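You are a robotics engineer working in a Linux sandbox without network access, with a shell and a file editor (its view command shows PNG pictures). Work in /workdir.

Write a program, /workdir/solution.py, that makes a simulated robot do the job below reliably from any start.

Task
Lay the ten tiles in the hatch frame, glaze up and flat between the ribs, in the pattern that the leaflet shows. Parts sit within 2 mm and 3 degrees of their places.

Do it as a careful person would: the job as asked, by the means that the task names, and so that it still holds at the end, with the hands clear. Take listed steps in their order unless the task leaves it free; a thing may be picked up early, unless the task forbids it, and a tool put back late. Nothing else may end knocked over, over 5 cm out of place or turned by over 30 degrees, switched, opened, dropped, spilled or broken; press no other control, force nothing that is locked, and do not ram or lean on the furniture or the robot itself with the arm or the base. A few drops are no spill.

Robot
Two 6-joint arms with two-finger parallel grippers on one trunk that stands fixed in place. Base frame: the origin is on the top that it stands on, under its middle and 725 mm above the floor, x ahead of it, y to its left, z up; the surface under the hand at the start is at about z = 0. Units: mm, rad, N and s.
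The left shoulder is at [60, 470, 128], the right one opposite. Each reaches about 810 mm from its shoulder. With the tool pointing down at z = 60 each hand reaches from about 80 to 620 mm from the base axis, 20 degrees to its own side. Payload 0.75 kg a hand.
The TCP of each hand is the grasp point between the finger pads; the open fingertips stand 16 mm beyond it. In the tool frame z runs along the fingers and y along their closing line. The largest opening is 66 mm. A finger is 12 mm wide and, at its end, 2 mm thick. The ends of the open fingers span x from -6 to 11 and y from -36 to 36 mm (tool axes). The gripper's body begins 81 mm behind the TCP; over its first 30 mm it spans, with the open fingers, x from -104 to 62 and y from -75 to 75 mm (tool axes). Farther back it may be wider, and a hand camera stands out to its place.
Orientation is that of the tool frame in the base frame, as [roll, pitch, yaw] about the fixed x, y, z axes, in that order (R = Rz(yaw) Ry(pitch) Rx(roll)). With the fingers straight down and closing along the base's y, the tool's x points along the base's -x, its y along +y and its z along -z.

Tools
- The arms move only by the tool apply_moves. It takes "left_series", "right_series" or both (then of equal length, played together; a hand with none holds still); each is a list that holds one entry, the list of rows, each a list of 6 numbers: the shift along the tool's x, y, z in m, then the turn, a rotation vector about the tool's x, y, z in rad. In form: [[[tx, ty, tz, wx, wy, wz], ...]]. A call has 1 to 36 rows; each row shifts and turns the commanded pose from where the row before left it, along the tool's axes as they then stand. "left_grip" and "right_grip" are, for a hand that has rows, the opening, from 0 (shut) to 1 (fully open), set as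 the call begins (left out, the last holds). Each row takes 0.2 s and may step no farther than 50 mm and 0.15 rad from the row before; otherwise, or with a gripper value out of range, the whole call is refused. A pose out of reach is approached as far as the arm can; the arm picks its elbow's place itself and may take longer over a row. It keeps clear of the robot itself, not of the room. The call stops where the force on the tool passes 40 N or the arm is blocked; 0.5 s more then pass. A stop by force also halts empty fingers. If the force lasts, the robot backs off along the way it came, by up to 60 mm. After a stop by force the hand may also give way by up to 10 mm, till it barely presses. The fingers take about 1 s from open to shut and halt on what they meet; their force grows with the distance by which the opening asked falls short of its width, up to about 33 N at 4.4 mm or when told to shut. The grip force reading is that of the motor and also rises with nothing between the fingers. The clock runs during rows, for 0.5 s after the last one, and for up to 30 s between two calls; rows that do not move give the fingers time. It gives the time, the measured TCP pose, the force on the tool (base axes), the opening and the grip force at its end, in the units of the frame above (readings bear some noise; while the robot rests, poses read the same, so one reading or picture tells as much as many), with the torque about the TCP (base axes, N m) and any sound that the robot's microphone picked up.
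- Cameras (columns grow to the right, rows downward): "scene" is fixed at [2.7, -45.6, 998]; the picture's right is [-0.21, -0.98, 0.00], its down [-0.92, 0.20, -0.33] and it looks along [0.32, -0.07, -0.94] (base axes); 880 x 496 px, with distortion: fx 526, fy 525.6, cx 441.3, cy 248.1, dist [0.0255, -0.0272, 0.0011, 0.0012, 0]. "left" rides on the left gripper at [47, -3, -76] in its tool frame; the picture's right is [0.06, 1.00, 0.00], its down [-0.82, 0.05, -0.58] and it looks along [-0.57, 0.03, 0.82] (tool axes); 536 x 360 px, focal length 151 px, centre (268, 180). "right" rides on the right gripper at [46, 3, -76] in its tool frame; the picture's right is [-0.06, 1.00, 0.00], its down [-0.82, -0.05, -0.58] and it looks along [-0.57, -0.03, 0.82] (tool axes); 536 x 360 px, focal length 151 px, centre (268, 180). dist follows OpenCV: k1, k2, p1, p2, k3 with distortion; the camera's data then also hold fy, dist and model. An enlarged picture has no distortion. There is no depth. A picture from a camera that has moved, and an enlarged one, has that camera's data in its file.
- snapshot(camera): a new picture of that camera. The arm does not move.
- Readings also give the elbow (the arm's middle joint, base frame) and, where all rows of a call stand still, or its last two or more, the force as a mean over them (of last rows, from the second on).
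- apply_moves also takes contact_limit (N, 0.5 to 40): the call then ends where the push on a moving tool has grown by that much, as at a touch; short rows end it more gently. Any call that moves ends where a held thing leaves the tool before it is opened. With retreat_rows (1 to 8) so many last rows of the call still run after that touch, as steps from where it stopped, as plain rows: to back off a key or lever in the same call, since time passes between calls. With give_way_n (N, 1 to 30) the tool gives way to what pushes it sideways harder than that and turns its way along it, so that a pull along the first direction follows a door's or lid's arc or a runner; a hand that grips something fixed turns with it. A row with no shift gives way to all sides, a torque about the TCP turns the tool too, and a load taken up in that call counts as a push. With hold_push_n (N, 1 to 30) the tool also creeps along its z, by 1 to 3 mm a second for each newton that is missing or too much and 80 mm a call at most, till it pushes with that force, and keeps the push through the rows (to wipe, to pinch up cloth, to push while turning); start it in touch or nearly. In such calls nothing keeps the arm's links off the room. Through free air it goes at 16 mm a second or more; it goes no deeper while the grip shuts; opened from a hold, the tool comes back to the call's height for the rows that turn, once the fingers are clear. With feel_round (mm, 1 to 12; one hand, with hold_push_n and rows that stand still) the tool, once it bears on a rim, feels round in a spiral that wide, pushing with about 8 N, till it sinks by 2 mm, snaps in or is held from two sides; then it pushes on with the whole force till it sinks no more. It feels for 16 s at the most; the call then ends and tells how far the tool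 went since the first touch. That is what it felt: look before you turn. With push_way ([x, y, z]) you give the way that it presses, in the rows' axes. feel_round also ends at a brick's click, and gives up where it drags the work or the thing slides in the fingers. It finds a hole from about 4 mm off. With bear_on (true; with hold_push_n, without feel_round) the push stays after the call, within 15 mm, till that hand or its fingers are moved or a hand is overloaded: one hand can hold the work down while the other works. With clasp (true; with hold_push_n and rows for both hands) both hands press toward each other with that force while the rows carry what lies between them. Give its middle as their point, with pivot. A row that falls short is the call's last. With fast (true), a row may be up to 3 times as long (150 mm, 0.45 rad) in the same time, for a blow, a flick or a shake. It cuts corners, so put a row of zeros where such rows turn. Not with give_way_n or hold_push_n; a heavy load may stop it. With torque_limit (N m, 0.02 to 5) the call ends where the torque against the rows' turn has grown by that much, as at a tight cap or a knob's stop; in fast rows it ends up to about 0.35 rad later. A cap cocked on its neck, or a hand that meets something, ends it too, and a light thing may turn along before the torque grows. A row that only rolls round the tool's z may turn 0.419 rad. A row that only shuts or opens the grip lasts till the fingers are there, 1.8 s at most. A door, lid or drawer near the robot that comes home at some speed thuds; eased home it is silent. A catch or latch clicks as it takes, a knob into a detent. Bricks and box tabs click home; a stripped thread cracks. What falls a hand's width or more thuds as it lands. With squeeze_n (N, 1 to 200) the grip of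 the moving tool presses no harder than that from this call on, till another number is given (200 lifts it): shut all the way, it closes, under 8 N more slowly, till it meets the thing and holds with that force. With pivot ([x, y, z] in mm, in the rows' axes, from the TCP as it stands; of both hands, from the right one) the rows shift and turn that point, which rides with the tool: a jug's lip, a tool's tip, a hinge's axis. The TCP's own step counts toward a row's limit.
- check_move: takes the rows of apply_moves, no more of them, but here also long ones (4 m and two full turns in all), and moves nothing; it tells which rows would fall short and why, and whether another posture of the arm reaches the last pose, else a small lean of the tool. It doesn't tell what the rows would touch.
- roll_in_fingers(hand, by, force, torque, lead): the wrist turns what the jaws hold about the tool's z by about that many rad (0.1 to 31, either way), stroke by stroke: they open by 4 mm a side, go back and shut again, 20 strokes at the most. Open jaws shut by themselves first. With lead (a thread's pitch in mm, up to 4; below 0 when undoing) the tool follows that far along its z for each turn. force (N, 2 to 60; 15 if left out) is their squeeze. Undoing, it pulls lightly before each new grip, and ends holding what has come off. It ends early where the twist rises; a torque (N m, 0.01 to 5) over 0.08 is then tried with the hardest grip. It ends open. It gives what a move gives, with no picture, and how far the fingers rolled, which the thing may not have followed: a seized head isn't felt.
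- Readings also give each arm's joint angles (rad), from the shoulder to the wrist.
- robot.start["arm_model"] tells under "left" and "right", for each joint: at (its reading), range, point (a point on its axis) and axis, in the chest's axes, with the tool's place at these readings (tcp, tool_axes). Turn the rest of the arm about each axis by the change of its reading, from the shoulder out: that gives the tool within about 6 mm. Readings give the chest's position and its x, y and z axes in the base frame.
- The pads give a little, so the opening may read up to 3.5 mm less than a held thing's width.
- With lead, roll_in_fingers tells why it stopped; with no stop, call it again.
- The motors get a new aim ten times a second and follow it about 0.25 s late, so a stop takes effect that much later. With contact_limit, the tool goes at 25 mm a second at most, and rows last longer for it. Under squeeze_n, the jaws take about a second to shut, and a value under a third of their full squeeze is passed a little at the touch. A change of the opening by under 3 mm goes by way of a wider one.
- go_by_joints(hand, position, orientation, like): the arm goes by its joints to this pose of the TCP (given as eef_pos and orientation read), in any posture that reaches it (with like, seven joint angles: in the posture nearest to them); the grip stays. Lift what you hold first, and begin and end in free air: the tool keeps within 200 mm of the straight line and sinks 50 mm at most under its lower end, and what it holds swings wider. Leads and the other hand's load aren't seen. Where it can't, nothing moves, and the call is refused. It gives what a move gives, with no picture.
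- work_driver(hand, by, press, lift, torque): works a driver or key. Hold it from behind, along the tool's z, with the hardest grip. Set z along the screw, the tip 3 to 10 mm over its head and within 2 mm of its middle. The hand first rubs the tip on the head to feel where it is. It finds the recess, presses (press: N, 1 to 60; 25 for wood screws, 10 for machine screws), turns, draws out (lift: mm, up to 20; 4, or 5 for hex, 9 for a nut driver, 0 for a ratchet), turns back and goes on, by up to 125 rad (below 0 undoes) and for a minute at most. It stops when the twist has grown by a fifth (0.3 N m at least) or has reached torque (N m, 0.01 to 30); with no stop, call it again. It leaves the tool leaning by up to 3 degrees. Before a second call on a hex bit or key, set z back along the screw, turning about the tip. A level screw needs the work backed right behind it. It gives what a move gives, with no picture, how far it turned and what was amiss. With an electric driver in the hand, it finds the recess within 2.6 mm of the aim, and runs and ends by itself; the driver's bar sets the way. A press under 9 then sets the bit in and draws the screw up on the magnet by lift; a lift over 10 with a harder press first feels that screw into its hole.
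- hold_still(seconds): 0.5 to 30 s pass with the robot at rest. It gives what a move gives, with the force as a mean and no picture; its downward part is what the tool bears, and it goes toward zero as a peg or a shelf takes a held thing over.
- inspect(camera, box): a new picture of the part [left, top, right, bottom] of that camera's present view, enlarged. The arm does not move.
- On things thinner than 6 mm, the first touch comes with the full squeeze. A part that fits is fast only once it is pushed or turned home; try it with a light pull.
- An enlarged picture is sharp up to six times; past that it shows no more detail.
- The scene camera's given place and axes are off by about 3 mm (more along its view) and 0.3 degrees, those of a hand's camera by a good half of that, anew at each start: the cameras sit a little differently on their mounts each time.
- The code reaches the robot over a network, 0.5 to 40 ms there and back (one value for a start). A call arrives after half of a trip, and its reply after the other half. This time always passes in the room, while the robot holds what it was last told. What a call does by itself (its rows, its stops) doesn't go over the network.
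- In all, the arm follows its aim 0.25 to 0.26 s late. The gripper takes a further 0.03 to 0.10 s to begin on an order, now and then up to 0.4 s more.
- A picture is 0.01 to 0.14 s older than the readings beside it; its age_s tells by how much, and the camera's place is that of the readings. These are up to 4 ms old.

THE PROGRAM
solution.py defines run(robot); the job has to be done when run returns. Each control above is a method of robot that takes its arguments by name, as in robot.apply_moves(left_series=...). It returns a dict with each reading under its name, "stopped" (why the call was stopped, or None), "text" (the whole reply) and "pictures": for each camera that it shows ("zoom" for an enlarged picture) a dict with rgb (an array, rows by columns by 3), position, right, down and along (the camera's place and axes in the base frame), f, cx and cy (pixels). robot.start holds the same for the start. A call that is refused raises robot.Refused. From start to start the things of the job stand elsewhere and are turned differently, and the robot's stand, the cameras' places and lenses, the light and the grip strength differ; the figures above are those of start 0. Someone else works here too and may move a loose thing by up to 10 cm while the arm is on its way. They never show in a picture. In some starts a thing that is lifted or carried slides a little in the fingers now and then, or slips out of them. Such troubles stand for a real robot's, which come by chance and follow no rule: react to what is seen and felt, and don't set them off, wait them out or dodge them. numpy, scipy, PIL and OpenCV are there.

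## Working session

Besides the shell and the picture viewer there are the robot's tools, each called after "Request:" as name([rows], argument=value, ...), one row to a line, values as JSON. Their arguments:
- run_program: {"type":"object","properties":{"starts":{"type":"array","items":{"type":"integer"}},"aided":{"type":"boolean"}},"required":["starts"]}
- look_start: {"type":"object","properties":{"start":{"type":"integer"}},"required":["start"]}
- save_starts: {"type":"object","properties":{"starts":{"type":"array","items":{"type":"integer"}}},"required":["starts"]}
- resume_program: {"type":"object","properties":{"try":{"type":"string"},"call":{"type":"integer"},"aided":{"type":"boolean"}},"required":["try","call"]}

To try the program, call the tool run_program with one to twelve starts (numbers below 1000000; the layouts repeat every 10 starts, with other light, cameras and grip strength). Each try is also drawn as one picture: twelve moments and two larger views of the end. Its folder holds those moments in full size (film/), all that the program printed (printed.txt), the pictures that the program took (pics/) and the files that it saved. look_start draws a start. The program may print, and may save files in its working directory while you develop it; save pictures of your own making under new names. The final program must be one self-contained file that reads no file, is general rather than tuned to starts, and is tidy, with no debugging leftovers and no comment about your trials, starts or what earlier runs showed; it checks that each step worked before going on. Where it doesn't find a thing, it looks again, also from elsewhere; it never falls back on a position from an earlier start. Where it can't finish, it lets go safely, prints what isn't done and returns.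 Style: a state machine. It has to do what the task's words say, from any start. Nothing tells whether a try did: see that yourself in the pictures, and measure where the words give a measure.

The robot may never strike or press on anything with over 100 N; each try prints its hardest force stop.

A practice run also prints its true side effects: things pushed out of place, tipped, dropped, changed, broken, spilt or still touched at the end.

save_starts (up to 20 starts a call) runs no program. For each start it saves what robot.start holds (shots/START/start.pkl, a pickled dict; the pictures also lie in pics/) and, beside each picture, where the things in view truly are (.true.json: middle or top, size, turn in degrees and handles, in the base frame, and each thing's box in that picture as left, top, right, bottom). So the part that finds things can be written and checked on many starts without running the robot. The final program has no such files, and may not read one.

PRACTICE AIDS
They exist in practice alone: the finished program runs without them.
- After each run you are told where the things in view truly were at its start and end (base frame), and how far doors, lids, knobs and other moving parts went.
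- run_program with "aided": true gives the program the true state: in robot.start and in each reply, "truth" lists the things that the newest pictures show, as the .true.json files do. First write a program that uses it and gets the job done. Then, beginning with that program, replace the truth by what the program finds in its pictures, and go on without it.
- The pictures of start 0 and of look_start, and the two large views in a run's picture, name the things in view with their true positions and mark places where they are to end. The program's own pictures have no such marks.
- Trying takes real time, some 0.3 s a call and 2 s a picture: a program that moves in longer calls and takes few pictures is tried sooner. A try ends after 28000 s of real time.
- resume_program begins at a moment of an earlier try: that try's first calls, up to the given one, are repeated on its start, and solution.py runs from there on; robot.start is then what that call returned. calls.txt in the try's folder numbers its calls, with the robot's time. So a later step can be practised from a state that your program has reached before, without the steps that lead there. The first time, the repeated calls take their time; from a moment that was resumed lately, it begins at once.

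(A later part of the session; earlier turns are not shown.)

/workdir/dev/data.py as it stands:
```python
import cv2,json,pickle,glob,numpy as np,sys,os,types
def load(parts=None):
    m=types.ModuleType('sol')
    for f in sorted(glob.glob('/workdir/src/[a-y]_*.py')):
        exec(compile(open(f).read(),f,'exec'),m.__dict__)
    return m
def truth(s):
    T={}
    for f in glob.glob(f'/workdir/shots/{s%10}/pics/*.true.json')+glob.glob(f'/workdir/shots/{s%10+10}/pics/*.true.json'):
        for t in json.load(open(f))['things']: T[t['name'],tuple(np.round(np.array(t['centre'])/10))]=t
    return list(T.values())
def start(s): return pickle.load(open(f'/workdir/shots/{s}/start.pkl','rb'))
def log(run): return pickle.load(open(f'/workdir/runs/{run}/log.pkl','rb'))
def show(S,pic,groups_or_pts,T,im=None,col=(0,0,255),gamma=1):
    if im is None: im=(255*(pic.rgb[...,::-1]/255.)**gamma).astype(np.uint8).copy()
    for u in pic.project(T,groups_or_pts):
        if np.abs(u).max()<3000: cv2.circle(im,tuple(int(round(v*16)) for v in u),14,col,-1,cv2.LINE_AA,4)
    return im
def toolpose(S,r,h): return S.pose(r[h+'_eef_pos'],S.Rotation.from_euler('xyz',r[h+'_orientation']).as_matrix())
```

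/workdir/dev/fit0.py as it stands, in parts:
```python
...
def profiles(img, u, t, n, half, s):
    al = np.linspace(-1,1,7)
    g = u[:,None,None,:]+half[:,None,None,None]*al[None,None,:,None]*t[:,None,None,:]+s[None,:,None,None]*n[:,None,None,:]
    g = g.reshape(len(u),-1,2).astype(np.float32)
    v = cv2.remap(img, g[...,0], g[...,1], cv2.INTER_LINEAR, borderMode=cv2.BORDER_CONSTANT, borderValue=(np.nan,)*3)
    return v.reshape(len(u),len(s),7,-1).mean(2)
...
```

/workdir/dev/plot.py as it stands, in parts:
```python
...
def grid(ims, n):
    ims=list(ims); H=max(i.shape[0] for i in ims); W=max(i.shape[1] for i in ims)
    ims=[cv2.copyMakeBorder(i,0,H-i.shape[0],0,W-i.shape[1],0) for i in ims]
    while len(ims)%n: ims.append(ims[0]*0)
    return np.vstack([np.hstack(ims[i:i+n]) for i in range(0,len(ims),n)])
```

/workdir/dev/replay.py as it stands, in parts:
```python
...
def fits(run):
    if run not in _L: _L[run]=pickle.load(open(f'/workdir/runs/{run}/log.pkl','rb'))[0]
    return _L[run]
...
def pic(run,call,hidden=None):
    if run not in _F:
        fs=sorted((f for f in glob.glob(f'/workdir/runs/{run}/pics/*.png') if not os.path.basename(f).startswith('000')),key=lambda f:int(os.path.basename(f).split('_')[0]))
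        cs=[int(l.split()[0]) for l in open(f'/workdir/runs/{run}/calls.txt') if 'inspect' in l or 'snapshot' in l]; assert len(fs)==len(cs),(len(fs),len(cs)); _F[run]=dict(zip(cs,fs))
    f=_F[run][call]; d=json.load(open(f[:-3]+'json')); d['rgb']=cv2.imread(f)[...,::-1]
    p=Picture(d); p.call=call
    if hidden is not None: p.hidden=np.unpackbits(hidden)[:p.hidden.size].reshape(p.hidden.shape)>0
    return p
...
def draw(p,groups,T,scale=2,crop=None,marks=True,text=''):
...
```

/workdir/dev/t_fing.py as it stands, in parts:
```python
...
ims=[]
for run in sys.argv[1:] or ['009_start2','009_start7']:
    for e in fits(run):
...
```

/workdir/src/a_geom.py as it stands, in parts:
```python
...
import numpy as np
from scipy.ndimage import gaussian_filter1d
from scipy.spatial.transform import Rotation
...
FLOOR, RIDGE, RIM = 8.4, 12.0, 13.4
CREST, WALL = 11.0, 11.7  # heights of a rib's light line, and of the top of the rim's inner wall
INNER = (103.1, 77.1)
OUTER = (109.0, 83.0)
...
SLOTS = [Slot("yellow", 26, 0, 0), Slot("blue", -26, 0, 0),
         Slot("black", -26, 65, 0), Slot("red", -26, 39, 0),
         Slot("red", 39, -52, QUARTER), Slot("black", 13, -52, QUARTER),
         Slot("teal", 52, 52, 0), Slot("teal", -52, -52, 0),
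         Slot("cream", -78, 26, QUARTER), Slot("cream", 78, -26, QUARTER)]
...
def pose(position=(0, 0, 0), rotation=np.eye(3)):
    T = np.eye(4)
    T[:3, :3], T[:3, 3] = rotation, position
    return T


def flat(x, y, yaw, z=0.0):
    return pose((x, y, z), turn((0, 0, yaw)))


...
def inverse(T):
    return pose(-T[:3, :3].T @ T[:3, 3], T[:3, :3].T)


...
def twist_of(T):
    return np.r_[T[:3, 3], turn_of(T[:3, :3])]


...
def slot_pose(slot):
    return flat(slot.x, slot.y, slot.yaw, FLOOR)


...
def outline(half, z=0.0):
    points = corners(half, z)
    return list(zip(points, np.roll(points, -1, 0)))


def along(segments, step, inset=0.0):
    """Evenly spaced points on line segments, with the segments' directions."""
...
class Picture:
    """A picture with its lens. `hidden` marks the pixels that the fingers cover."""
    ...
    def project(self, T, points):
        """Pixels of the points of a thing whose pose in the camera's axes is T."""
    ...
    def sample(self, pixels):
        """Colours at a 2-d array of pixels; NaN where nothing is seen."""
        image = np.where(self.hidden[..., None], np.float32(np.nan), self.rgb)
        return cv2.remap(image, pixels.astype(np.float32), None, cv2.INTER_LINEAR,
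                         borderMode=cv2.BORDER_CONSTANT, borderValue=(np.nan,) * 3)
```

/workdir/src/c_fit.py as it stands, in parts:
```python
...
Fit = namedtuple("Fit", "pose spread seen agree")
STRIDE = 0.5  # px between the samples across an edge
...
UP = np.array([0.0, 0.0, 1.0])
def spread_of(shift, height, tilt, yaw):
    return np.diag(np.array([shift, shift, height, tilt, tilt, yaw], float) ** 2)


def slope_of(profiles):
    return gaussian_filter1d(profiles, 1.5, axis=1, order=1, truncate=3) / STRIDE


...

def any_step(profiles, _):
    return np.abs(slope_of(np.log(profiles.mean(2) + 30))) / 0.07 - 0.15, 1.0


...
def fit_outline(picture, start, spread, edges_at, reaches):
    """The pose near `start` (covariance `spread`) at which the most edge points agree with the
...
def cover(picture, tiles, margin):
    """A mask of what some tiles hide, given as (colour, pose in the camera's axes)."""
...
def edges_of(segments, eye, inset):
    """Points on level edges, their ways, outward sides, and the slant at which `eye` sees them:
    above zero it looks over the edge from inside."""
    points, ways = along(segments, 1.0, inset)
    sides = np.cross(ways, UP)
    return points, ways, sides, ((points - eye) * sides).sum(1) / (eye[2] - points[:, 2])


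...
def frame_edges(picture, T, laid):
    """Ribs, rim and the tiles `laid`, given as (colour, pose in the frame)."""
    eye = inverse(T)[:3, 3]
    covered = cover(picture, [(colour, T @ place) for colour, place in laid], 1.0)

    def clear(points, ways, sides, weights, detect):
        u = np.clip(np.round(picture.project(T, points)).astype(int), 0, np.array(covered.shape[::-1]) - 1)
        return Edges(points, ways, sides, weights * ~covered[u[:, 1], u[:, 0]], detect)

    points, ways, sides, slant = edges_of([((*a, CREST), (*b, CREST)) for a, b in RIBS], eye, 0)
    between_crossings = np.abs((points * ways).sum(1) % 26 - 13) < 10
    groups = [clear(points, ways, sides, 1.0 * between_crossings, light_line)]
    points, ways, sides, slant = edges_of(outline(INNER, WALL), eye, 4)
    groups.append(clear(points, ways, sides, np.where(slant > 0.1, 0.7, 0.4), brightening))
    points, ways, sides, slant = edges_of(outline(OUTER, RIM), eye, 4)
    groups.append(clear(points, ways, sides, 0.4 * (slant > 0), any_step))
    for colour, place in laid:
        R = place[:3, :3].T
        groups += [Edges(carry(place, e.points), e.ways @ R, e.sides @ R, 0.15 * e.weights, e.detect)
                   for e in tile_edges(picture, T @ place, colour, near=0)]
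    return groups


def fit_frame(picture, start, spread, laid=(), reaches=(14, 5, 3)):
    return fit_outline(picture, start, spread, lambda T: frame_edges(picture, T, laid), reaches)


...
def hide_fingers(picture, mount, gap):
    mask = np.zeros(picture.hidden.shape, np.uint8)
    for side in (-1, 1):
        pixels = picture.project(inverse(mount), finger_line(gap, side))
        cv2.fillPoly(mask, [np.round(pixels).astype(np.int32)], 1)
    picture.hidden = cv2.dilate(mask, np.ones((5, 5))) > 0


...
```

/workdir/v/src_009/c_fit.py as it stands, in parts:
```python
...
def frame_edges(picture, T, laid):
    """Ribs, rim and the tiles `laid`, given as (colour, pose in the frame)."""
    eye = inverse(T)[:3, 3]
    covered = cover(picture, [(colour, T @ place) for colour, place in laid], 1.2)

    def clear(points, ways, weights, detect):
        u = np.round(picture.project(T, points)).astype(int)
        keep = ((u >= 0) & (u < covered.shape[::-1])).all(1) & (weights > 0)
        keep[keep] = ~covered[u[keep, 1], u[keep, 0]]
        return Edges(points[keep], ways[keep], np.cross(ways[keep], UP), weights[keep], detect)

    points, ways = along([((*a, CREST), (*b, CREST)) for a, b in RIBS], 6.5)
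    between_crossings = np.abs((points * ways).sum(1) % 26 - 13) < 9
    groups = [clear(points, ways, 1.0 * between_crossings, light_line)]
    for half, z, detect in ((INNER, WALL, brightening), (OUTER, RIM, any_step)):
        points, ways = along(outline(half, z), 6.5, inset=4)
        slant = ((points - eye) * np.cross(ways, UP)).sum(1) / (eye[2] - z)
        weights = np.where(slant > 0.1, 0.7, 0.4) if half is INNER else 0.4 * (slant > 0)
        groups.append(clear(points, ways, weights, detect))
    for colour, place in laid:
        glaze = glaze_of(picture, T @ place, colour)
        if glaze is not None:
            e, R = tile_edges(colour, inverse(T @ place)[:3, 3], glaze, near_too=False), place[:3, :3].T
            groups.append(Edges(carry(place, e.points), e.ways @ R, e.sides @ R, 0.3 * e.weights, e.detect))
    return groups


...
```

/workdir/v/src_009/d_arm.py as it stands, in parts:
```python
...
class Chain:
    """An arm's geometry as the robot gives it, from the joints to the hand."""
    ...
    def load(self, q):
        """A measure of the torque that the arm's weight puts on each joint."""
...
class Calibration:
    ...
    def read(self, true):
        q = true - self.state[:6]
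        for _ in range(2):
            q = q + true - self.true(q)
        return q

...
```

View /workdir/v/a.png

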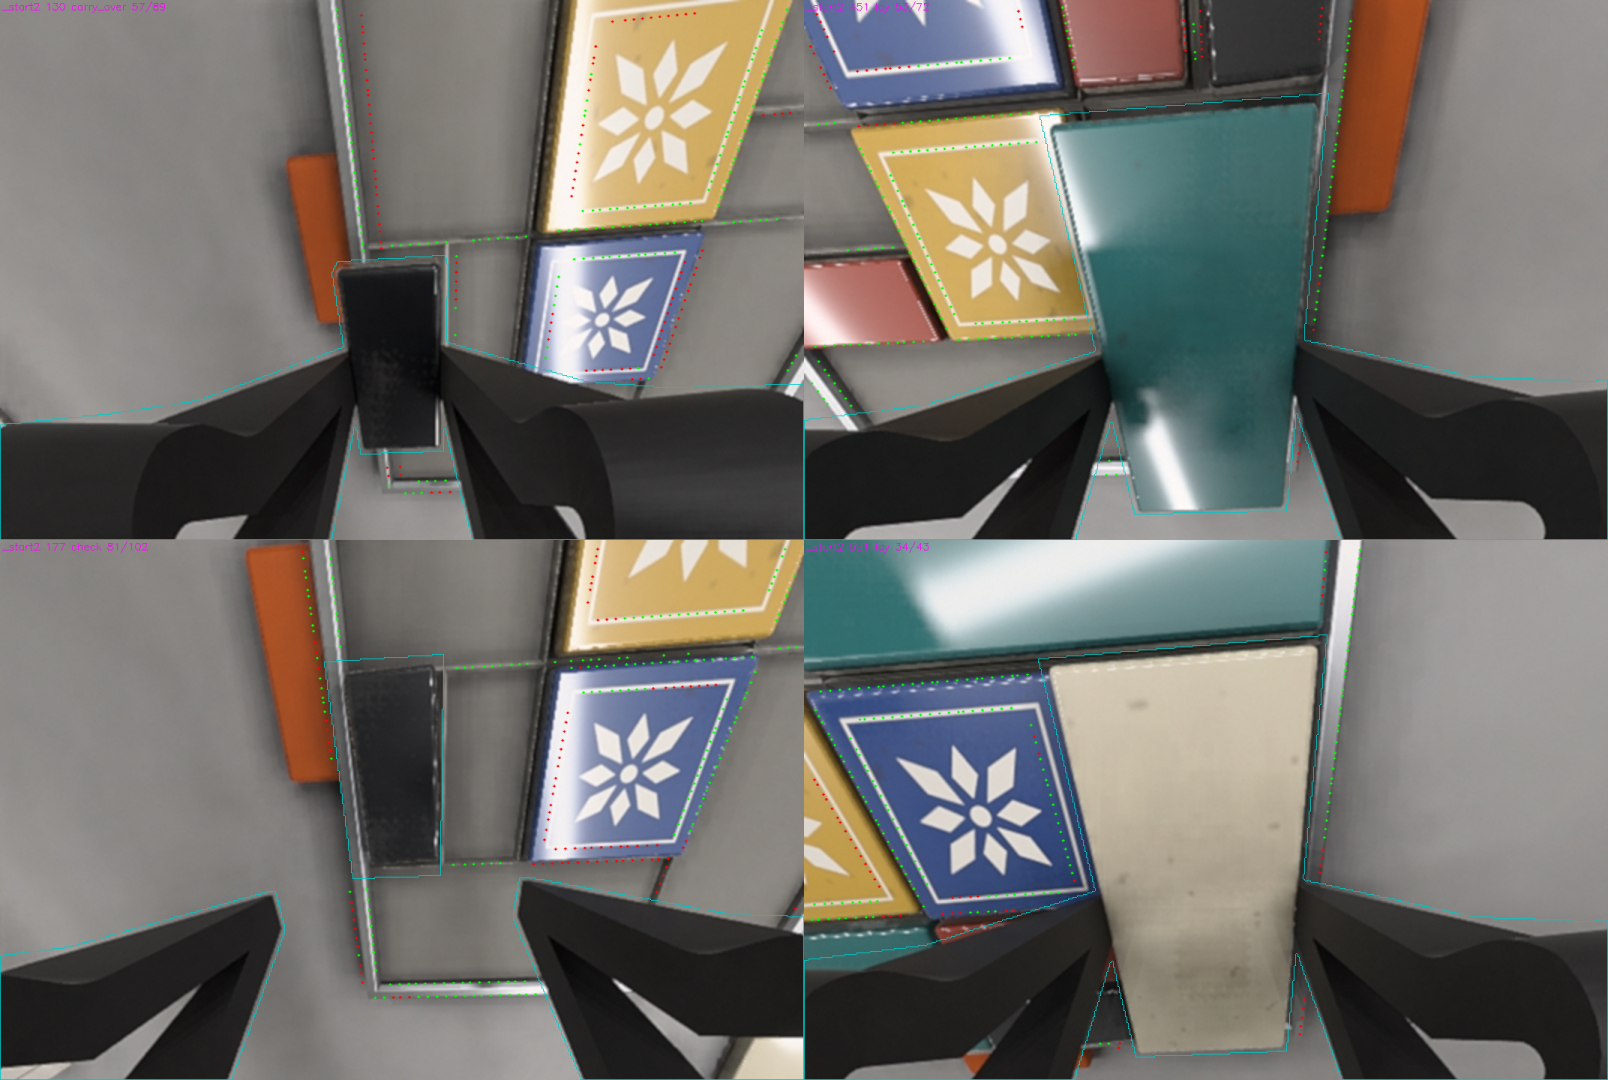

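```bash
cd /workdir/dev; cat > t.py <<'E'
from replay import *
ims=[]
for run,call in [('009_start2',130),('009_start2',551),('009_start2',177),('009_start2',591)]:
    e=[e for e in fits(run) if e['name']=='fit_frame' and e['call']==call][-1]
    st,spread,laid=e['args'][:3]; p=pic(run,call,e['hidden'])
    laid=[(c,min((slot_pose(s)@flat(0,0,k*np.pi/2) for s in SLOTS if s.colour==c for k in range(4)),key=lambda G:np.abs(G-T).sum())) for c,T in laid]
    f0=fit_frame(p,e['fit'][0],spread_of(2,2,.015,.015),laid,(7,4,3))
    f=fit_frame(p,e['fit'][0],spread_of(4,4,.03,.03),laid,(14,7,4,3)); T=f.pose
    print(call,'%.0f/%.0f -> %.0f/%.0f'%(f0.agree,f0.seen,f.agree,f.seen),twist_of(inverse(e['fit'][0])@T)*DEG,twist_of(inverse(st)@T)*DEG)
    ims.append(cv2.resize(draw(p,frame_edges(p,f.pose,laid),f.pose,2,None,True,f'{run[-7:]} {call} {f.agree:.0f}/{f.seen:.0f}'),None,fx=.75,fy=.75,interpolation=cv2.INTER_AREA))
cv2.imwrite('../v/a.png',grid(ims,2))
E
python3 t.py; awk '$1>=120 && $1<=178' ../runs/009_start2/log.txt | cut -c1-140
```

```text
130 57/89 -> 56/82 [ 0.5  2.2  2.9 -0.3 -1.3  0.1] [ 1.9  2.   5.8 -0.9 -1.2  1.7]
 120   156     tile 22/28 moved [-0.   0.1  0.9 -0.1 -0.2  0.1]
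 121   157       drive r [ 1.4 -1.9  1.6] miss [ 1.4  0.7 -0. ] at [ 316.5 -575.6    3.2] gap 37.9
 122   158       drive r [-1.4 -0.7  0. ] miss [-0.1  1.4 -0.1] at [ 314.9 -575.     3.1] gap 37.9
 123   159       drive r [ 0.1 -1.3 -0. ] miss [ 0.4  0.9 -0.1] at [ 315.5 -575.4    3. ] gap 37.9
 124   159     tile 24/28 moved [ 0.2 -0.3 -0.2  0.  -0.2 -0.1]
 126   162       drive r [ 0.3  0.2 17. ] miss [ 1.2 -0.9 -1.7] at [ 316.6 -576.3   18.4] gap 21.9
 127   162     tile 15/15 moved [ 0.1  0.2  0.3 -0.1 -0.3  0. ]
 127   162 CARRY_OVER hand in tile [-0.2 -0.2  4.7  0.1  0.9 -0. ] gap 21.9
 128   164       drive r [ 0.5  0.3 30.7] miss [ 1.3 -1.   1.1] at [ 317.9 -577.3   50.3] gap 21.9
 129   168       drive r [ 59.8 472.8  -0.4] miss [ 3.9 -1.6  3.8] at [377.8 -99.1  53. ] gap 21.9
 130   168     tile 15/15 moved [ 0.4 -0.3  1.  -0.  -1.4 -0.6]
 130   168     frame 44/67 moved [-1.7  0.6  1.4 -0.6 -0.2  0.2]
 130   168     frame 38/83 moved [ 0.8  2.1 -2.2 -0.3 -0.8  0.2]
 130   168     frame 27/63 moved [ 0.8 -1.8  3.1  0.1  0.5  0.7]
 130   168     frame 34/70 moved [ 1.4 -0.2  2.9 -0.6  0.1  1.6]
 130   168 SEEK_FRAME 
 131   174       drive r [ -81.9 -411.3   -4.6] miss [-3.2  1.6 -0.8] at [ 296.8 -515.7   48.3] gap 21.8
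 132   174 CARRY_OVER hand in tile [-0.5  0.1  3.7  0.1  2.3  0.5] gap 21.8
 133   178       drive r [ 81.2 415.9   1.7] miss [ 5.5 -2.5  0.3] at [379.3 -95.5  49.6] gap 21.8
 134   178     tile 15/15 moved [-0.3  0.1 -0.5 -0.3  0.6  0.3]
 134   178     frame 37/66 moved [ 1.4 -1.8 -1.4  0.3  0.7 -0.4]
 134   178     frame 37/71 moved [-0.5  1.7 -3.4 -0.2 -0.2 -0.1]
 134   178     frame 33/66 moved [ 0.5 -1.2  1.5  0.8  1.2 -0.1]
 134   178     frame 51/61 moved [ 0.2  2.7  1.9 -0.8  2.   0.2]
 134   178 LAY hand in tile [-0.3 -0.   4.2  0.4  1.7  0.2] gap 21.8
 135   181       drive r [ -3.   -0.7 -17.1] miss [ 3.  -3.8  2.7] at [379.2 -99.6  33.9] gap 21.8
 136   181     tile 15/15 moved [-0.1 -0.1 -0.2 -0.2  0.4 -0.1]
 136   181     frame 48/56 moved [-0.1  0.2  0.  -0.2  0.1 -0.1]
 136   181    offset 3.47 19.4 19.8 [ 3.1  3.4 19.6  0.4 -0.2 -0.1]
 137   183       drive r [-2.6  3.7 -2.5] miss [ 1.  -2.7 -1.4] at [377.5 -98.6  30. ] gap 21.8
 138   184       drive r [-1.   2.7  0. ] miss [ 1.5 -2.3  0.1] at [378.  -98.2  30. ] gap 21.8
 139   185       drive r [-1.5  2.3  0.1] miss [ 2.1 -3.1  0.1] at [378.6 -99.   30.3] gap 21.8
 140   186       drive r [-2.1  3.  -0. ] miss [ 0.8 -2.2  0.2] at [377.3 -98.1  30.5] gap 21.8
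 141   187       drive r [-0.8  2.2  0. ] miss [ 0.8 -1.8  0.2] at [377.3 -97.7  30.7] gap 21.8
 142   187     tile 16/16 moved [-0.2  1.1 -0.4  0.1  0.6 -0.8]
 142   187     frame 47/56 moved [ 0.   0.  -0.1 -0.2  0.1 -0. ]
 142   187    offset 2.46 16.1 16.4 [ 1.3  2.2 16.2  0.5  0.1 -0.6]
 143   189       drive r [-1.8  1.7  0. ] miss [ 0.5 -0.9  0.1] at [376.  -96.9  30.8] gap 21.8
 144   189     tile 16/16 moved [0.  0.2 0.  0.  0.2 0.4]
 144   189     frame 46/58 moved [-0.1  0.2  0.  -0.   0.2  0. ]
 144   189    offset 0.94 16.1 16.4 [ 0.8  0.7 16.3  0.1  0.3  0.5]
 145   190       drive r [-0.6  0.8 -4.3] miss [1.3 0.4 0.7] at [376.6 -95.6  27.2] gap 21.8
 146   190     tile 15/16 moved [ 0.1  0.1  0.2 -0.1 -0.3  0.4]
 146   190     frame 48/57 moved [ 0.1  0.2 -0.2 -0.1 -0.  -0.1]
 146   190    offset 1.17 13.1 13.4 [-0.7  1.  13.3  0.2 -0.2  0.5]
 147   191       drive r [-1.1 -0.5 -1.2] miss [ 0.2  0.1 -0.1] at [375.7 -96.1  25.9] gap 21.8
 148   191     tile 15/15 moved [ 0.1 -1.5  0.2 -0.  -0.2 -0.1]
 148   191     frame 44/58 moved [-0.2 -0.2 -0.1 -0.1  0.1  0. ]
 148   191    offset 1.14 11.9 12.7 [ 0.2 -1.1 12.3  0.2 -0.8  0. ]
 149   193       drive r [ 1.2 -0.1  0. ] miss [ 1.  -0.7  0.2] at [377.8 -96.9  26.1] gap 21.8
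 150   194       drive r [-1.   0.7  0. ] miss [-0.1 -0.1 -0.3] at [376.8 -96.3  25.7] gap 21.8
 151   194     tile 16/16 moved [ 0.1  1.5  0.2 -0.2 -0.4  0.2]
 151   194     frame 51/55 moved [ 0.1  0.   0.  -0.  -0.   0. ]
 151   194    offset 1.39 11.9 12.6 [ 0.2  1.3 12.3 -0.6 -0.6  0.1]
 152   195       drive r [-1.3  0.4 -0.3] miss [-0.8 -1.3 -5.8] at [374.6 -97.2  19.8] gap 21.8
 153   196       drive r [0.8 1.3 5.7] miss [0.1 0.1 0.1] at [375.5 -95.9  25.6] gap 21.8
 154   196     tile 16/16 moved [ 0.  -0.   0.1 -0.  -0.2 -0.1]
 154   196     frame 49/59 moved [ 0.1  0.  -0.  -0.   0.  -0.1]
 154   196    offset 0.22 12.0 12.5 [-0.2  0.  12.2 -0.4  0.4 -0. ]
 155   198       drive r [-0.2 -0.4 -7.7] miss [-0.4  0.5  2.6] at [374.9 -95.7  20.5] gap 21.8
 156   198     tile 15/15 moved [-0.2 -1.4 -0.4 -0.1  0.6 -0. ]
 156   198     frame 42/49 moved [ 0.4  0.1 -0.3 -0.1  0.4  0.1]
 156   198    offset 2.03 6.8 7.1 [-1.  -2.   7.  -0.   0.3 -0.2]
 157   199       drive r [ 1.7 -1.4 -2.4] miss [0.4 0.2 0.7] at [377.1 -96.8  18.8] gap 21.8
 158   199     tile 16/16 moved [-0.2  1.1 -0.4  0.1  0.6 -0.6]
 158   199     frame 42/49 moved [ 0.1  0.1 -0.1 -0.1  0.1  0. ]
 158   199    offset 1.82 4.8 5.4 [-0.6  1.5  5.1  0.7  0.3 -0.8]
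 159   200       drive r [-1.5 -0.3  0. ] miss [0.6 1.2 0.2] at [376.1 -95.8  19.1] gap 21.8
 160   202       drive r [-0.6 -1.3 -0.7] miss [-0.  -0.5 -1.5] at [375.6 -97.6  16.9] gap 21.8
 161   203       drive r [0.  0.5 1.5] miss [-0.4  0.7 -1.2] at [375.1 -96.5  17.1] gap 21.8
 162   204       drive r [ 0.4 -0.6  1.2] miss [ 0.6 -0.3 -1. ] at [376.2 -97.4  17.4] gap 21.8
 163   205       drive r [-0.6  0.3  1. ] miss [-0.3 -0.4 -0. ] at [375.3 -97.5  18.3] gap 21.8
 164   205     tile 15/16 moved [-0.1  0.1 -0.2  0.1  0.4  0.2]
 164   205     frame 34/43 moved [-0.5 -0.   0.3  0.   0.2  0.1]
 164   205    offset 1.01 3.9 4.2 [ 1.  -0.   4.   0.   0.4  0.1]
 165   206       drive r [ 0.3  1.  -0. ] miss [ 0.1 -0.1 -1.2] at [375.6 -96.6  17.1] gap 21.8
 166   208       drive r [-0.1  0.1  1.8] miss [0.9 1.2 1.6] at [376.4 -95.2  20.5] gap 21.8
 167   209       drive r [-0.9 -1.2 -1.6] miss [ 0.9 -0.4  0.9] at [376.4 -96.8  19.8] gap 21.8
 168   210       drive r [-0.9  0.4 -0.9] miss [ 0.5 -0.4  0.9] at [376.  -96.8  19.8] gap 21.8
 169   211       drive r [-0.5  0.4 -0.9] miss [-0.1 -0.2  1.2] at [375.5 -96.7  20.1] gap 21.8
 170   211     tile 14/16 moved [-0.1  0.  -0.2 -0.1  0.5  0.1]
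 170   211     frame 41/49 moved [ 0.4  0.1  0.1 -0.2 -0.   0. ]
 170   211    offset 0.45 5.3 6.1 [-0.4 -0.2  5.7  0.   1.   0.4]
 171   212       drive r [ 0.2 -0.4 -1.1] miss [-1.3  0.7  0.8] at [374.3 -96.3  19.8] gap 21.8
 172   213       drive r [ 1.3 -0.7 -0.8] miss [ 0.4 -0.3  0.1] at [376.1 -97.3  19.2] gap 21.8
 173   213     tile 15/16 moved [-0.1  0.  -0.2 -0.   0.5  0.1]
 173   213     frame 43/47 moved [ 0.  -0.  -0.1 -0.   0.   0. ]
 173   213    offset 0.60 4.2 5.2 [0.1 0.6 4.7 0.4 1.1 0. ]
 174   215 CHECK 
 175   216       drive r [-0.   0.1 10.7] miss [ 0.  -0.2 -2.4] at [376.1 -97.6  27.6] gap 29.7
 176   217       drive r [ 4.9 24.5 14.7] miss [0.4 1.4 2.7] at [381.  -71.6  44.7] gap 65.9
 177   217     frame 60/79 moved [-0.7 -1.   0.4  0.1 -1.  -0.1]
 177   217     tile 27/28 moved [ 1.3 -0.2  0.5 -0.9  1.7  0.6]
 177   217    offset 1.42 -0.4 1.4 [ 1.3 -0.2  0.5 -0.9  1.7  0.6]
 178   217 CHOOSE 
 178   217 APPROACH Slot(colour='red', x=-26, y=39, yaw=0) right [ 425.  -349.6    0. ] r=384 direct=True width 49 grip [ 0.  0.  5.  0.  0.Traceback (most recent call last):
  File "/workdir/dev/t.py", line 4, in <module>
    e=[e for e in fits(run) if e['name']=='fit_frame' and e['call']==call][-1]
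      ~~~~~~~~~~~~~~~~~~~~~~~~~~~~~~~~~~~~~~~~~~~~~~~~~~~~~~~~~~~~~~~~~~~~^^^^
IndexError: list index out of range
```

```bash
cd /workdir/dev; cat > t.py <<'E'
from replay import *
ims=[]
for run,call in [('009_start2',130),('009_start2',177)]:
    e=[e for e in fits(run) if e['name']=='fit_frame' and e['call']==call][-1]
    st,spread,laid=e['args'][:3]; p=pic(run,call,e['hidden'])
    laid=[(c,min((slot_pose(s)@flat(0,0,k*np.pi/2) for s in SLOTS if s.colour==c for k in range(4)),key=lambda G:np.abs(G-T).sum())) for c,T in laid]
    def only(T):
        return [g._replace(weights=g.weights/.15) for g in frame_edges(p,T,laid)[3:]]+frame_edges(p,T,laid)[:1]
    f=fit_outline(p,e['fit'][0],spread_of(4,4,.03,.03),only,(14,7,4,3)); T=f.pose
    g=fit_frame(p,T,spread_of(.1,.1,.001,.001),laid,(3,))
    print(call,'%.0f/%.0f  all %.0f/%.0f'%(f.agree,f.seen,g.agree,g.seen),twist_of(inverse(e['fit'][0])@T)*DEG,twist_of(inverse(st)@T)*DEG, inverse(T)[:3,3])
    ims.append(draw(p,frame_edges(p,f.pose,laid),f.pose,3,None,True,f'{run[-7:]} {call} {f.agree:.0f}/{f.seen:.0f}')[:1000,520:1320])
cv2.imwrite('../v/a.png',grid(ims,2))
E
python3 t.py
```

```text
130 173/178  all 61/90 [ 1.2  4.4  5.5 -1.2 -2.9  0.2] [ 2.5  4.3  8.4 -1.7 -2.8  1.9] [ 19.8  60.6 145.2]
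177 168/180  all 46/93 [ 0.2 -1.9 -2.2 -0.  -0.2  0.1] [-0.4 -2.9 -1.8  0.  -1.2 -0. ] [ -6.3  60.9 138.6]
```

View /workdir/v/a.png

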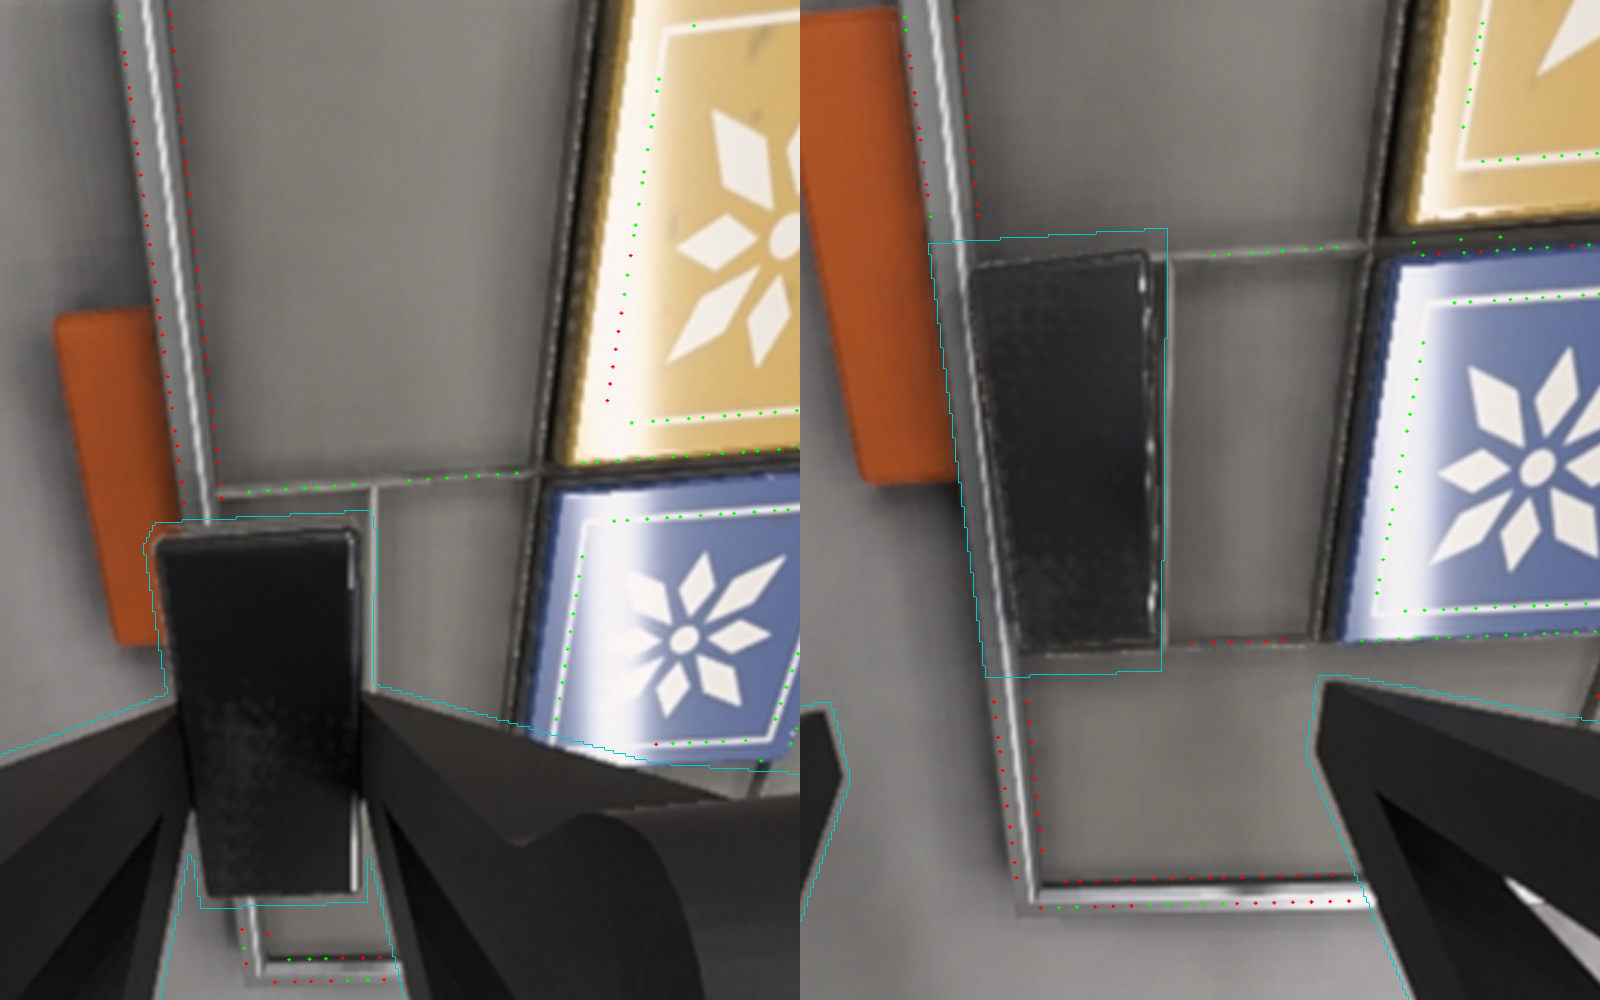

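```bash
cd /workdir/dev; ls v 2>/dev/null; ls ../v | head -30; cat > t.py <<'E'
from replay import *
cases=[]
for run in ['009_start2','009_start7']:
    last={}
    for e in fits(run):
        if e['name']=='fit_frame': last[e['call']]=e
    prev=-9
    for call,e in last.items():
        if e['state']=='lay' and call-prev<20: continue
        prev=call
        st,spread,laid=e['args'][:3]; p=pic(run,call,e['hidden'])
        laid=[(c,min((slot_pose(s)@flat(0,0,k*np.pi/2) for s in SLOTS if s.colour==c for k in range(4)),key=lambda G:np.abs(G-T).sum())) for c,T in laid]
        f=fit_frame(p,e['fit'][0],spread_of(2,2,.015,.015),laid,(7,4,3))
        if f.agree>.9*f.seen and f.seen>90:
            p.hidden|=cover(p,[(c,f.pose@T) for c,T in laid],1.); cases.append((p,f.pose))
O=pickle.load(open('../v/o7.pkl','rb')); k=0
for s,h,q,M,f,d,F in O:
    f=Fit(*f)
    if f.agree<.93*f.seen or f.seen<100: continue
    p=Picture(d); hide_fingers(p,M,66); g=fit_frame(p,f.pose,spread_of(2,2,.015,.015),[],(7,4,3)); cases.append((p,g.pose))
print(len(cases))
pickle.dump([(p.__dict__,T) for p,T in cases],open('../v/rim.pkl','wb'))
rows=[]
for p,T in cases:
    eye=inverse(T)[:3,3]
    pts,ways=along(outline(INNER,RIM),45,8); sides=np.cross(ways,UP)
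    for a,w,s in zip(pts,ways,sides):
        sl=((a+2.3*s-eye)@s)/(eye[2]-RIM)
        P=a+np.arange(-7,12,.1)[:,None,None]*s+np.linspace(-8,8,17)[:,None]*w
        prof=p.sample(p.project(T,P)).mean(1)
        sc=np.linalg.norm(p.project(T,a+s)-p.project(T,a))
        if np.isfinite(prof).all() and sc>1.0: rows.append((sl,prof/np.median(prof[:20])*110))
rows.sort(key=lambda r:r[0]); print(len(rows))
rows=rows[::max(1,len(rows)//450)]
im=np.clip(np.array([r[1] for r in rows]),0,255).astype(np.uint8)[...,::-1]; im=cv2.resize(im,None,fx=5,fy=2,interpolation=0).copy()
for i,(sl,_) in enumerate(rows):
    if i%3==0:
        for x,z in((0,FLOOR),(0,WALL),(2.3,RIM),(5.9,RIM)): cv2.circle(im,(int((x-sl*(RIM-z)+7)*50+2),2*i),1,(0,0,255),-1)
    if i%25==0: cv2.putText(im,'%.2f'%sl,(0,2*i+10),0,.45,(0,255,255))
cv2.imwrite('../v/a.png',im); print(im.shape)
E
python3 t.py
```

```text
a.png
b.png
m0.png
m12.png
m16.png
m4.png
m8.png
o6.pkl
o7.pkl
sq.pkl
src_009
tiles.pkl
61
276
(552, 950, 3)
```

View /workdir/v/a.png

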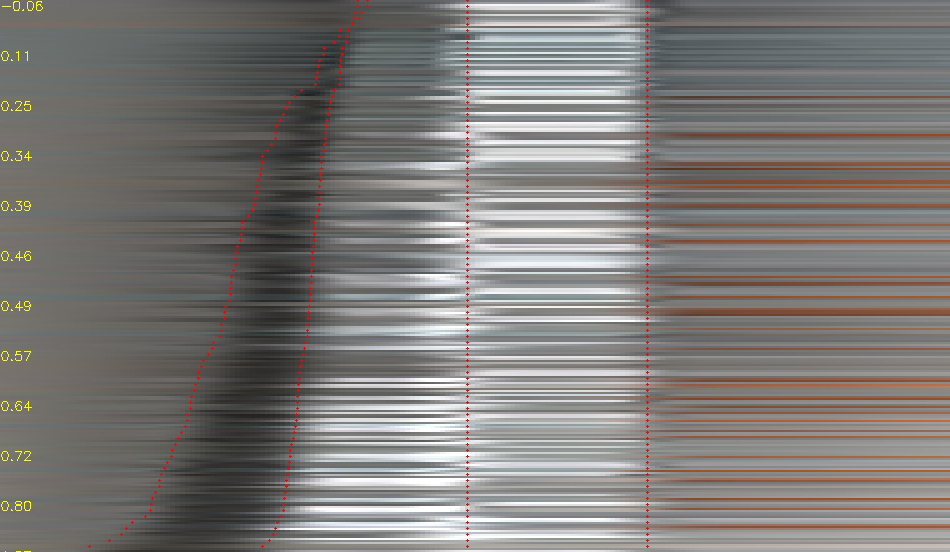

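```bash
cd /workdir; python3 - <<'E'
import re
p='src/c_fit.py'; s=open(p).read()
s=s.replace('''def any_step(profiles, _):
    return np.abs(slope_of(np.log(profiles.mean(2) + 30))) / 0.07 - 0.15, 1.0
''','''def shade_end(profiles, _):
    """The end of a dark wall. What is lighter than the ground before it counts as that ground."""
    log = np.log(profiles.mean(2) + 30)
    ground = np.nan_to_num(np.fmax.reduce(log[:, :log.shape[1] // 3], 1, keepdims=True), nan=9)
    return slope_of(np.minimum(log, ground + 0.08)) / 0.04, 1.0


def band_end(profiles, scales):
    """The end of a light band; thin lines don't count."""
    log = np.log(profiles.mean(2) + 30)
    bands = [grey_opening(np.nan_to_num(row), int(2.6 * scale / STRIDE) + 1) for row, scale in zip(log, scales)]
    return -slope_of(bands + 0 * log) / 0.07, 1.0
''')
s=s.replace('''    groups.append(clear(points, ways, sides, np.where(slant > 0.1, 0.7, 0.4), brightening))
    points, ways, sides, slant = edges_of(outline(OUTER, RIM), eye, 4)
    groups.append(clear(points, ways, sides, 0.4 * (slant > 0), any_step))
''','''    groups.append(clear(points, ways, sides, np.clip(slant / 0.2, 0, 1), shade_end))
    points, ways, sides, slant = edges_of(outline(OUTER, RIM), eye, 4)
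    groups.append(clear(points, ways, sides, np.full(len(points), 0.3), band_end))
''')
s=s.replace("0.15 * e.weights","0.3 * e.weights")
open(p,'w').write(s)
p='src/a_geom.py'; s=open(p).read()
s=s.replace("import gaussian_filter1d","import gaussian_filter1d, grey_opening")
open(p,'w').write(s)
E
cd dev; sed -i "s/f=fit_frame(p,e\['fit'\]\[0\],spread_of(2,2,.015,.015),laid,(7,4,3))/f=fit_frame(p,e['fit'][0],spread_of(4,4,.025,.02),laid)/" t_frame.py; python3 t_frame.py
```

```text
117 32s
measure 4 seen [251.8 272.2] share [96.4 96.7 98. ] sd [0.1 0.1 0.2 0.2 0.2 0.1]
carry_over 16 seen [ 38.6 147.5] share [73.2 88.  93.3] sd [0.1 0.1 0.2 0.2 0.2 0.1]
lay 87 seen [ 30.9 100.4] share [54.5 76.4 92.9] sd [0.1 0.1 0.1 0.3 0.2 0.1]
check 10 seen [ 69.6 173.8] share [78.5 78.8 89.1] sd [0.1 0.1 0.2 0.3 0.1 0.1]
group 0
  slant -2.0..-0.6 n=152 found 1.00 off(mm) [-0.76 -0.59 -0.2  -0.02  0.01] strength 0.82
  slant -0.6..-0.4 n=147 found 0.99 off(mm) [-0.36 -0.28 -0.19 -0.06  0.01] strength 0.87
  slant -0.4..-0.2 n=1450 found 1.00 off(mm) [-0.21 -0.13 -0.04  0.05  0.16] strength 0.90
  slant -0.2..0.0 n=1363 found 1.00 off(mm) [-0.18 -0.08  0.    0.05  0.12] strength 0.91
  slant 0.0..0.2 n=1167 found 1.00 off(mm) [-0.07 -0.02  0.02  0.08  0.21] strength 0.91
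  slant 0.2..0.4 n=1108 found 0.98 off(mm) [-0.1  -0.04  0.01  0.06  0.15] strength 0.90
  slant 0.4..0.6 n=83 found 0.99 off(mm) [-0.09 -0.06 -0.02  0.06  0.14] strength 0.89
  slant 0.6..0.9 n=593 found 1.00 off(mm) [-0.05 -0.01  0.06  0.17  0.27] strength 0.88
group 1
  slant 0.0..0.2 n=771 found 1.00 off(mm) [-0.06 -0.02  0.02  0.07  0.87] strength 0.78
  slant 0.2..0.4 n=442 found 0.98 off(mm) [-0.09 -0.04  0.01  0.1   0.29] strength 0.82
  slant 0.4..0.6 n=1011 found 0.99 off(mm) [-0.13 -0.06 -0.01  0.06  0.15] strength 0.83
  slant 0.6..0.9 n=2196 found 1.00 off(mm) [-0.2  -0.07 -0.02  0.04  0.11] strength 0.83
  slant 0.9..3.0 n=622 found 0.98 off(mm) [-0.72 -0.36 -0.11  0.05  0.24] strength 0.83
group 2
  slant 0.0..0.2 n=822 found 0.91 off(mm) [-0.17 -0.09  0.01  0.06  0.12] strength 0.66
  slant 0.2..0.4 n=1649 found 0.63 off(mm) [-0.3  -0.11 -0.02  0.05  0.19] strength 0.53
  slant 0.4..0.6 n=592 found 0.95 off(mm) [-0.54 -0.26 -0.06  0.07  0.15] strength 0.66
  slant 0.6..0.9 n=2939 found 0.89 off(mm) [-0.61 -0.35  0.01  0.36  1.08] strength 0.58
  slant 0.9..3.0 n=471 found 0.61 off(mm) [-3.16 -2.92 -1.2   0.09  0.35] strength 0.35
```

```bash
cd /workdir/dev; cat > t_drive.py <<'E'
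from replay import *
np.set_printoptions(precision=2)
ims=[]
for run in sys.argv[1:] or ['009_start2','009_start7']:
    D=pickle.load(open(f'/workdir/runs/{run}/log.pkl','rb'))[1]; st=start(int(run.split('start')[1])%10)
    for h in('left','right'):
        C=Chain(st,h); E=[d for d in D if d[2]==h]
        if len(E)<30: continue
        q0,q,r,tr=(np.array([d[k] for d in E]) for k in(3,4,5,6)); L=np.array([C.load(x) for x in q])
        ch=np.degrees(q-q0); y=np.degrees(r-q-tr); mv=np.degrees(r-q0); s=np.sign(ch)
        print(run,h,len(E))
        for j in range(6):
            m=(np.abs(ch[:,j])>.02)&(mv[:,j]*s[:,j]>.03)
            big=np.abs(ch[:,j])>3
            X=np.c_[np.ones(len(E)),s[:,j],L[:,j],s[:,j]*L[:,j],s[:,j]*big]
            c=np.linalg.lstsq(X[m],y[m,j],rcond=1e-3)[0]; res=y[m,j]-X[m]@c
            still=np.abs(ch[:,j])<=.02
            print('  j%d n=%d stuck %d coef %s res sd %.2f mad %.2f | still n=%d drift sd %.2f | trim sd %.2f miss mad %.2f'%(j+1,m.sum(),((np.abs(ch[:,j])>.02)&~m).sum(),c,res.std(),np.median(np.abs(res))*1.48,still.sum(),mv[still,j].std() if still.any() else 0,np.degrees(tr[:,j]).std(),1.48*np.median(np.abs(np.degrees(r-q)[m,j]))))
E
python3 t_drive.py; cat plot.py
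```

```text
009_start2 left 88
  j1 n=35 stuck 1 coef [-0.03 -0.02  0.    0.    0.22] res sd 0.20 mad 0.19 | still n=52 drift sd 0.05 | trim sd 0.07 miss mad 0.21
  j2 n=62 stuck 8 coef [-0.23  0.51  0.51 -0.59  0.14] res sd 0.23 mad 0.22 | still n=18 drift sd 0.06 | trim sd 0.25 miss mad 0.33
  j3 n=51 stuck 1 coef [-1.08 -0.45  3.46  1.19  0.37] res sd 0.48 mad 0.54 | still n=36 drift sd 0.33 | trim sd 0.26 miss mad 0.58
  j4 n=63 stuck 14 coef [ 0.01 -0.01  1.16 -1.01 -0.2 ] res sd 0.24 mad 0.21 | still n=11 drift sd 0.23 | trim sd 0.14 miss mad 0.15
  j5 n=75 stuck 13 coef [-0.04  0.1  36.27 23.53 -0.07] res sd 0.30 mad 0.27 | still n=0 drift sd 0.00 | trim sd 0.10 miss mad 0.37
  j6 n=66 stuck 14 coef [0.   0.06 0.   0.   0.01] res sd 0.21 mad 0.19 | still n=8 drift sd 0.06 | trim sd 0.10 miss mad 0.24
009_start2 right 332
  j1 n=123 stuck 7 coef [-0.13  0.03  0.    0.   -0.09] res sd 0.18 mad 0.17 | still n=202 drift sd 0.07 | trim sd 0.15 miss mad 0.15
  j2 n=234 stuck 33 coef [-0.33  0.44  1.07 -0.63  0.  ] res sd 0.30 mad 0.26 | still n=65 drift sd 0.04 | trim sd 0.35 miss mad 0.29
  j3 n=166 stuck 1 coef [ 1.49 -0.98 -4.2   2.71  0.27] res sd 0.61 mad 0.42 | still n=165 drift sd 0.23 | trim sd 0.43 miss mad 0.43
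  j4 n=214 stuck 57 coef [ -0.05  -0.09  70.97 -37.03   0.3 ] res sd 0.27 mad 0.20 | still n=61 drift sd 0.11 | trim sd 0.24 miss mad 0.17
  j5 n=277 stuck 44 coef [ 0.33  0.   73.28 14.85  0.08] res sd 0.36 mad 0.32 | still n=11 drift sd 0.10 | trim sd 0.27 miss mad 0.27
  j6 n=234 stuck 53 coef [ 0.01  0.04 -0.   -0.   -0.07] res sd 0.20 mad 0.19 | still n=45 drift sd 0.15 | trim sd 0.12 miss mad 0.18
009_start7 left 326
  j1 n=122 stuck 8 coef [-0.68 -0.27  0.    0.    0.91] res sd 1.01 mad 0.88 | still n=196 drift sd 0.06 | trim sd 0.19 miss mad 0.25
  j2 n=220 stuck 92 coef [-1.1  -0.35 -1.08  0.44  0.12] res sd 0.53 mad 0.28 | still n=14 drift sd 0.24 | trim sd 0.37 miss mad 0.50
  j3 n=165 stuck 5 coef [-0.41  0.54  4.06 -1.25  0.05] res sd 0.41 mad 0.36 | still n=156 drift sd 0.08 | trim sd 0.32 miss mad 0.25
  j4 n=237 stuck 51 coef [  0.13  -0.3  171.8   79.94   0.86] res sd 0.52 mad 0.41 | still n=38 drift sd 0.11 | trim sd 0.40 miss mad 0.19
  j5 n=268 stuck 47 coef [-0.2  -0.01  0.   -0.   -0.05] res sd 0.20 mad 0.20 | still n=11 drift sd 0.13 | trim sd 0.13 miss mad 0.17
  j6 n=239 stuck 51 coef [-0.61 -0.06 -0.   -0.    0.37] res sd 0.78 mad 0.49 | still n=36 drift sd 0.16 | trim sd 0.32 miss mad 0.21
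009_start7 right 318
  j1 n=158 stuck 9 coef [ 0.02 -0.02  0.    0.    0.04] res sd 0.23 mad 0.17 | still n=151 drift sd 0.07 | trim sd 0.14 miss mad 0.15
  j2 n=292 stuck 7 coef [-0.59  0.57  0.94 -0.66  0.03] res sd 0.24 mad 0.20 | still n=19 drift sd 0.04 | trim sd 0.30 miss mad 0.34
  j3 n=228 stuck 3 coef [-0.15 -0.86 -0.26  2.41  0.09] res sd 0.48 mad 0.53 | still n=87 drift sd 0.08 | trim sd 0.40 miss mad 0.30
  j4 n=220 stuck 57 coef [ -0.44   0.09  25.78 -18.61  -0.26] res sd 0.36 mad 0.27 | still n=41 drift sd 0.28 | trim sd 0.28 miss mad 0.16
  j5 n=281 stuck 21 coef [  0.27   0.03 -25.88  18.21   0.04] res sd 0.38 mad 0.43 | still n=16 drift sd 0.07 | trim sd 0.34 miss mad 0.21
  j6 n=251 stuck 35 coef [ 0.2   0.06  0.    0.   -0.1 ] res sd 0.25 mad 0.23 | still n=32 drift sd 0.13 | trim sd 0.17 miss mad 0.22
import numpy as np, cv2
COL=[(200,0,0),(0,0,220),(0,150,0),(0,140,200),(150,0,150),(0,0,0),(150,150,0)]
def panel(series, w=900, h=160, lim=None, title='', xs=None, lines=True):
    im=np.full((h,w,3),255,np.uint8)
    al=np.concatenate([np.asarray(s,float) for s in series]); al=al[np.isfinite(al)]
    lo,hi=lim if lim else (al.min(),al.max()); hi=max(hi,lo+1e-9)
    n=max(len(s) for s in series)
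    for t in np.linspace(lo,hi,5):
        y=int(h-8-(t-lo)/(hi-lo)*(h-16)); cv2.line(im,(60,y),(w,y),(225,225,225)); cv2.putText(im,'%.3g'%t,(0,y+4),0,.38,(0,0,0))
    for k,s in enumerate(series):
        x=np.arange(len(s))/max(n-1,1) if xs is None else (np.asarray(xs[k])-min(map(np.min,xs)))/(max(map(np.max,xs))-min(map(np.min,xs)))
        pts=[(int(65+a*(w-75)),int(np.clip(h-8-(v-lo)/(hi-lo)*(h-16),-5,h+5))) for a,v in zip(x,s) if np.isfinite(v)]
        for p in pts: cv2.circle(im,p,2,COL[k%7],-1)
        if lines and pts: cv2.polylines(im,[np.array(pts)],False,COL[k%7],1,cv2.LINE_AA)
    cv2.putText(im,title,(70,14),0,.45,(0,0,0)); im[-1]=0
    return im
def grid(ims, n):
    ims=list(ims); H=max(i.shape[0] for i in ims); W=max(i.shape[1] for i in ims)
    ims=[cv2.copyMakeBorder(i,0,H-i.shape[0],0,W-i.shape[1],0) for i in ims]
    while len(ims)%n: ims.append(ims[0]*0)
    return np.vstack([np.hstack(ims[i:i+n]) for i in range(0,len(ims),n)])
```

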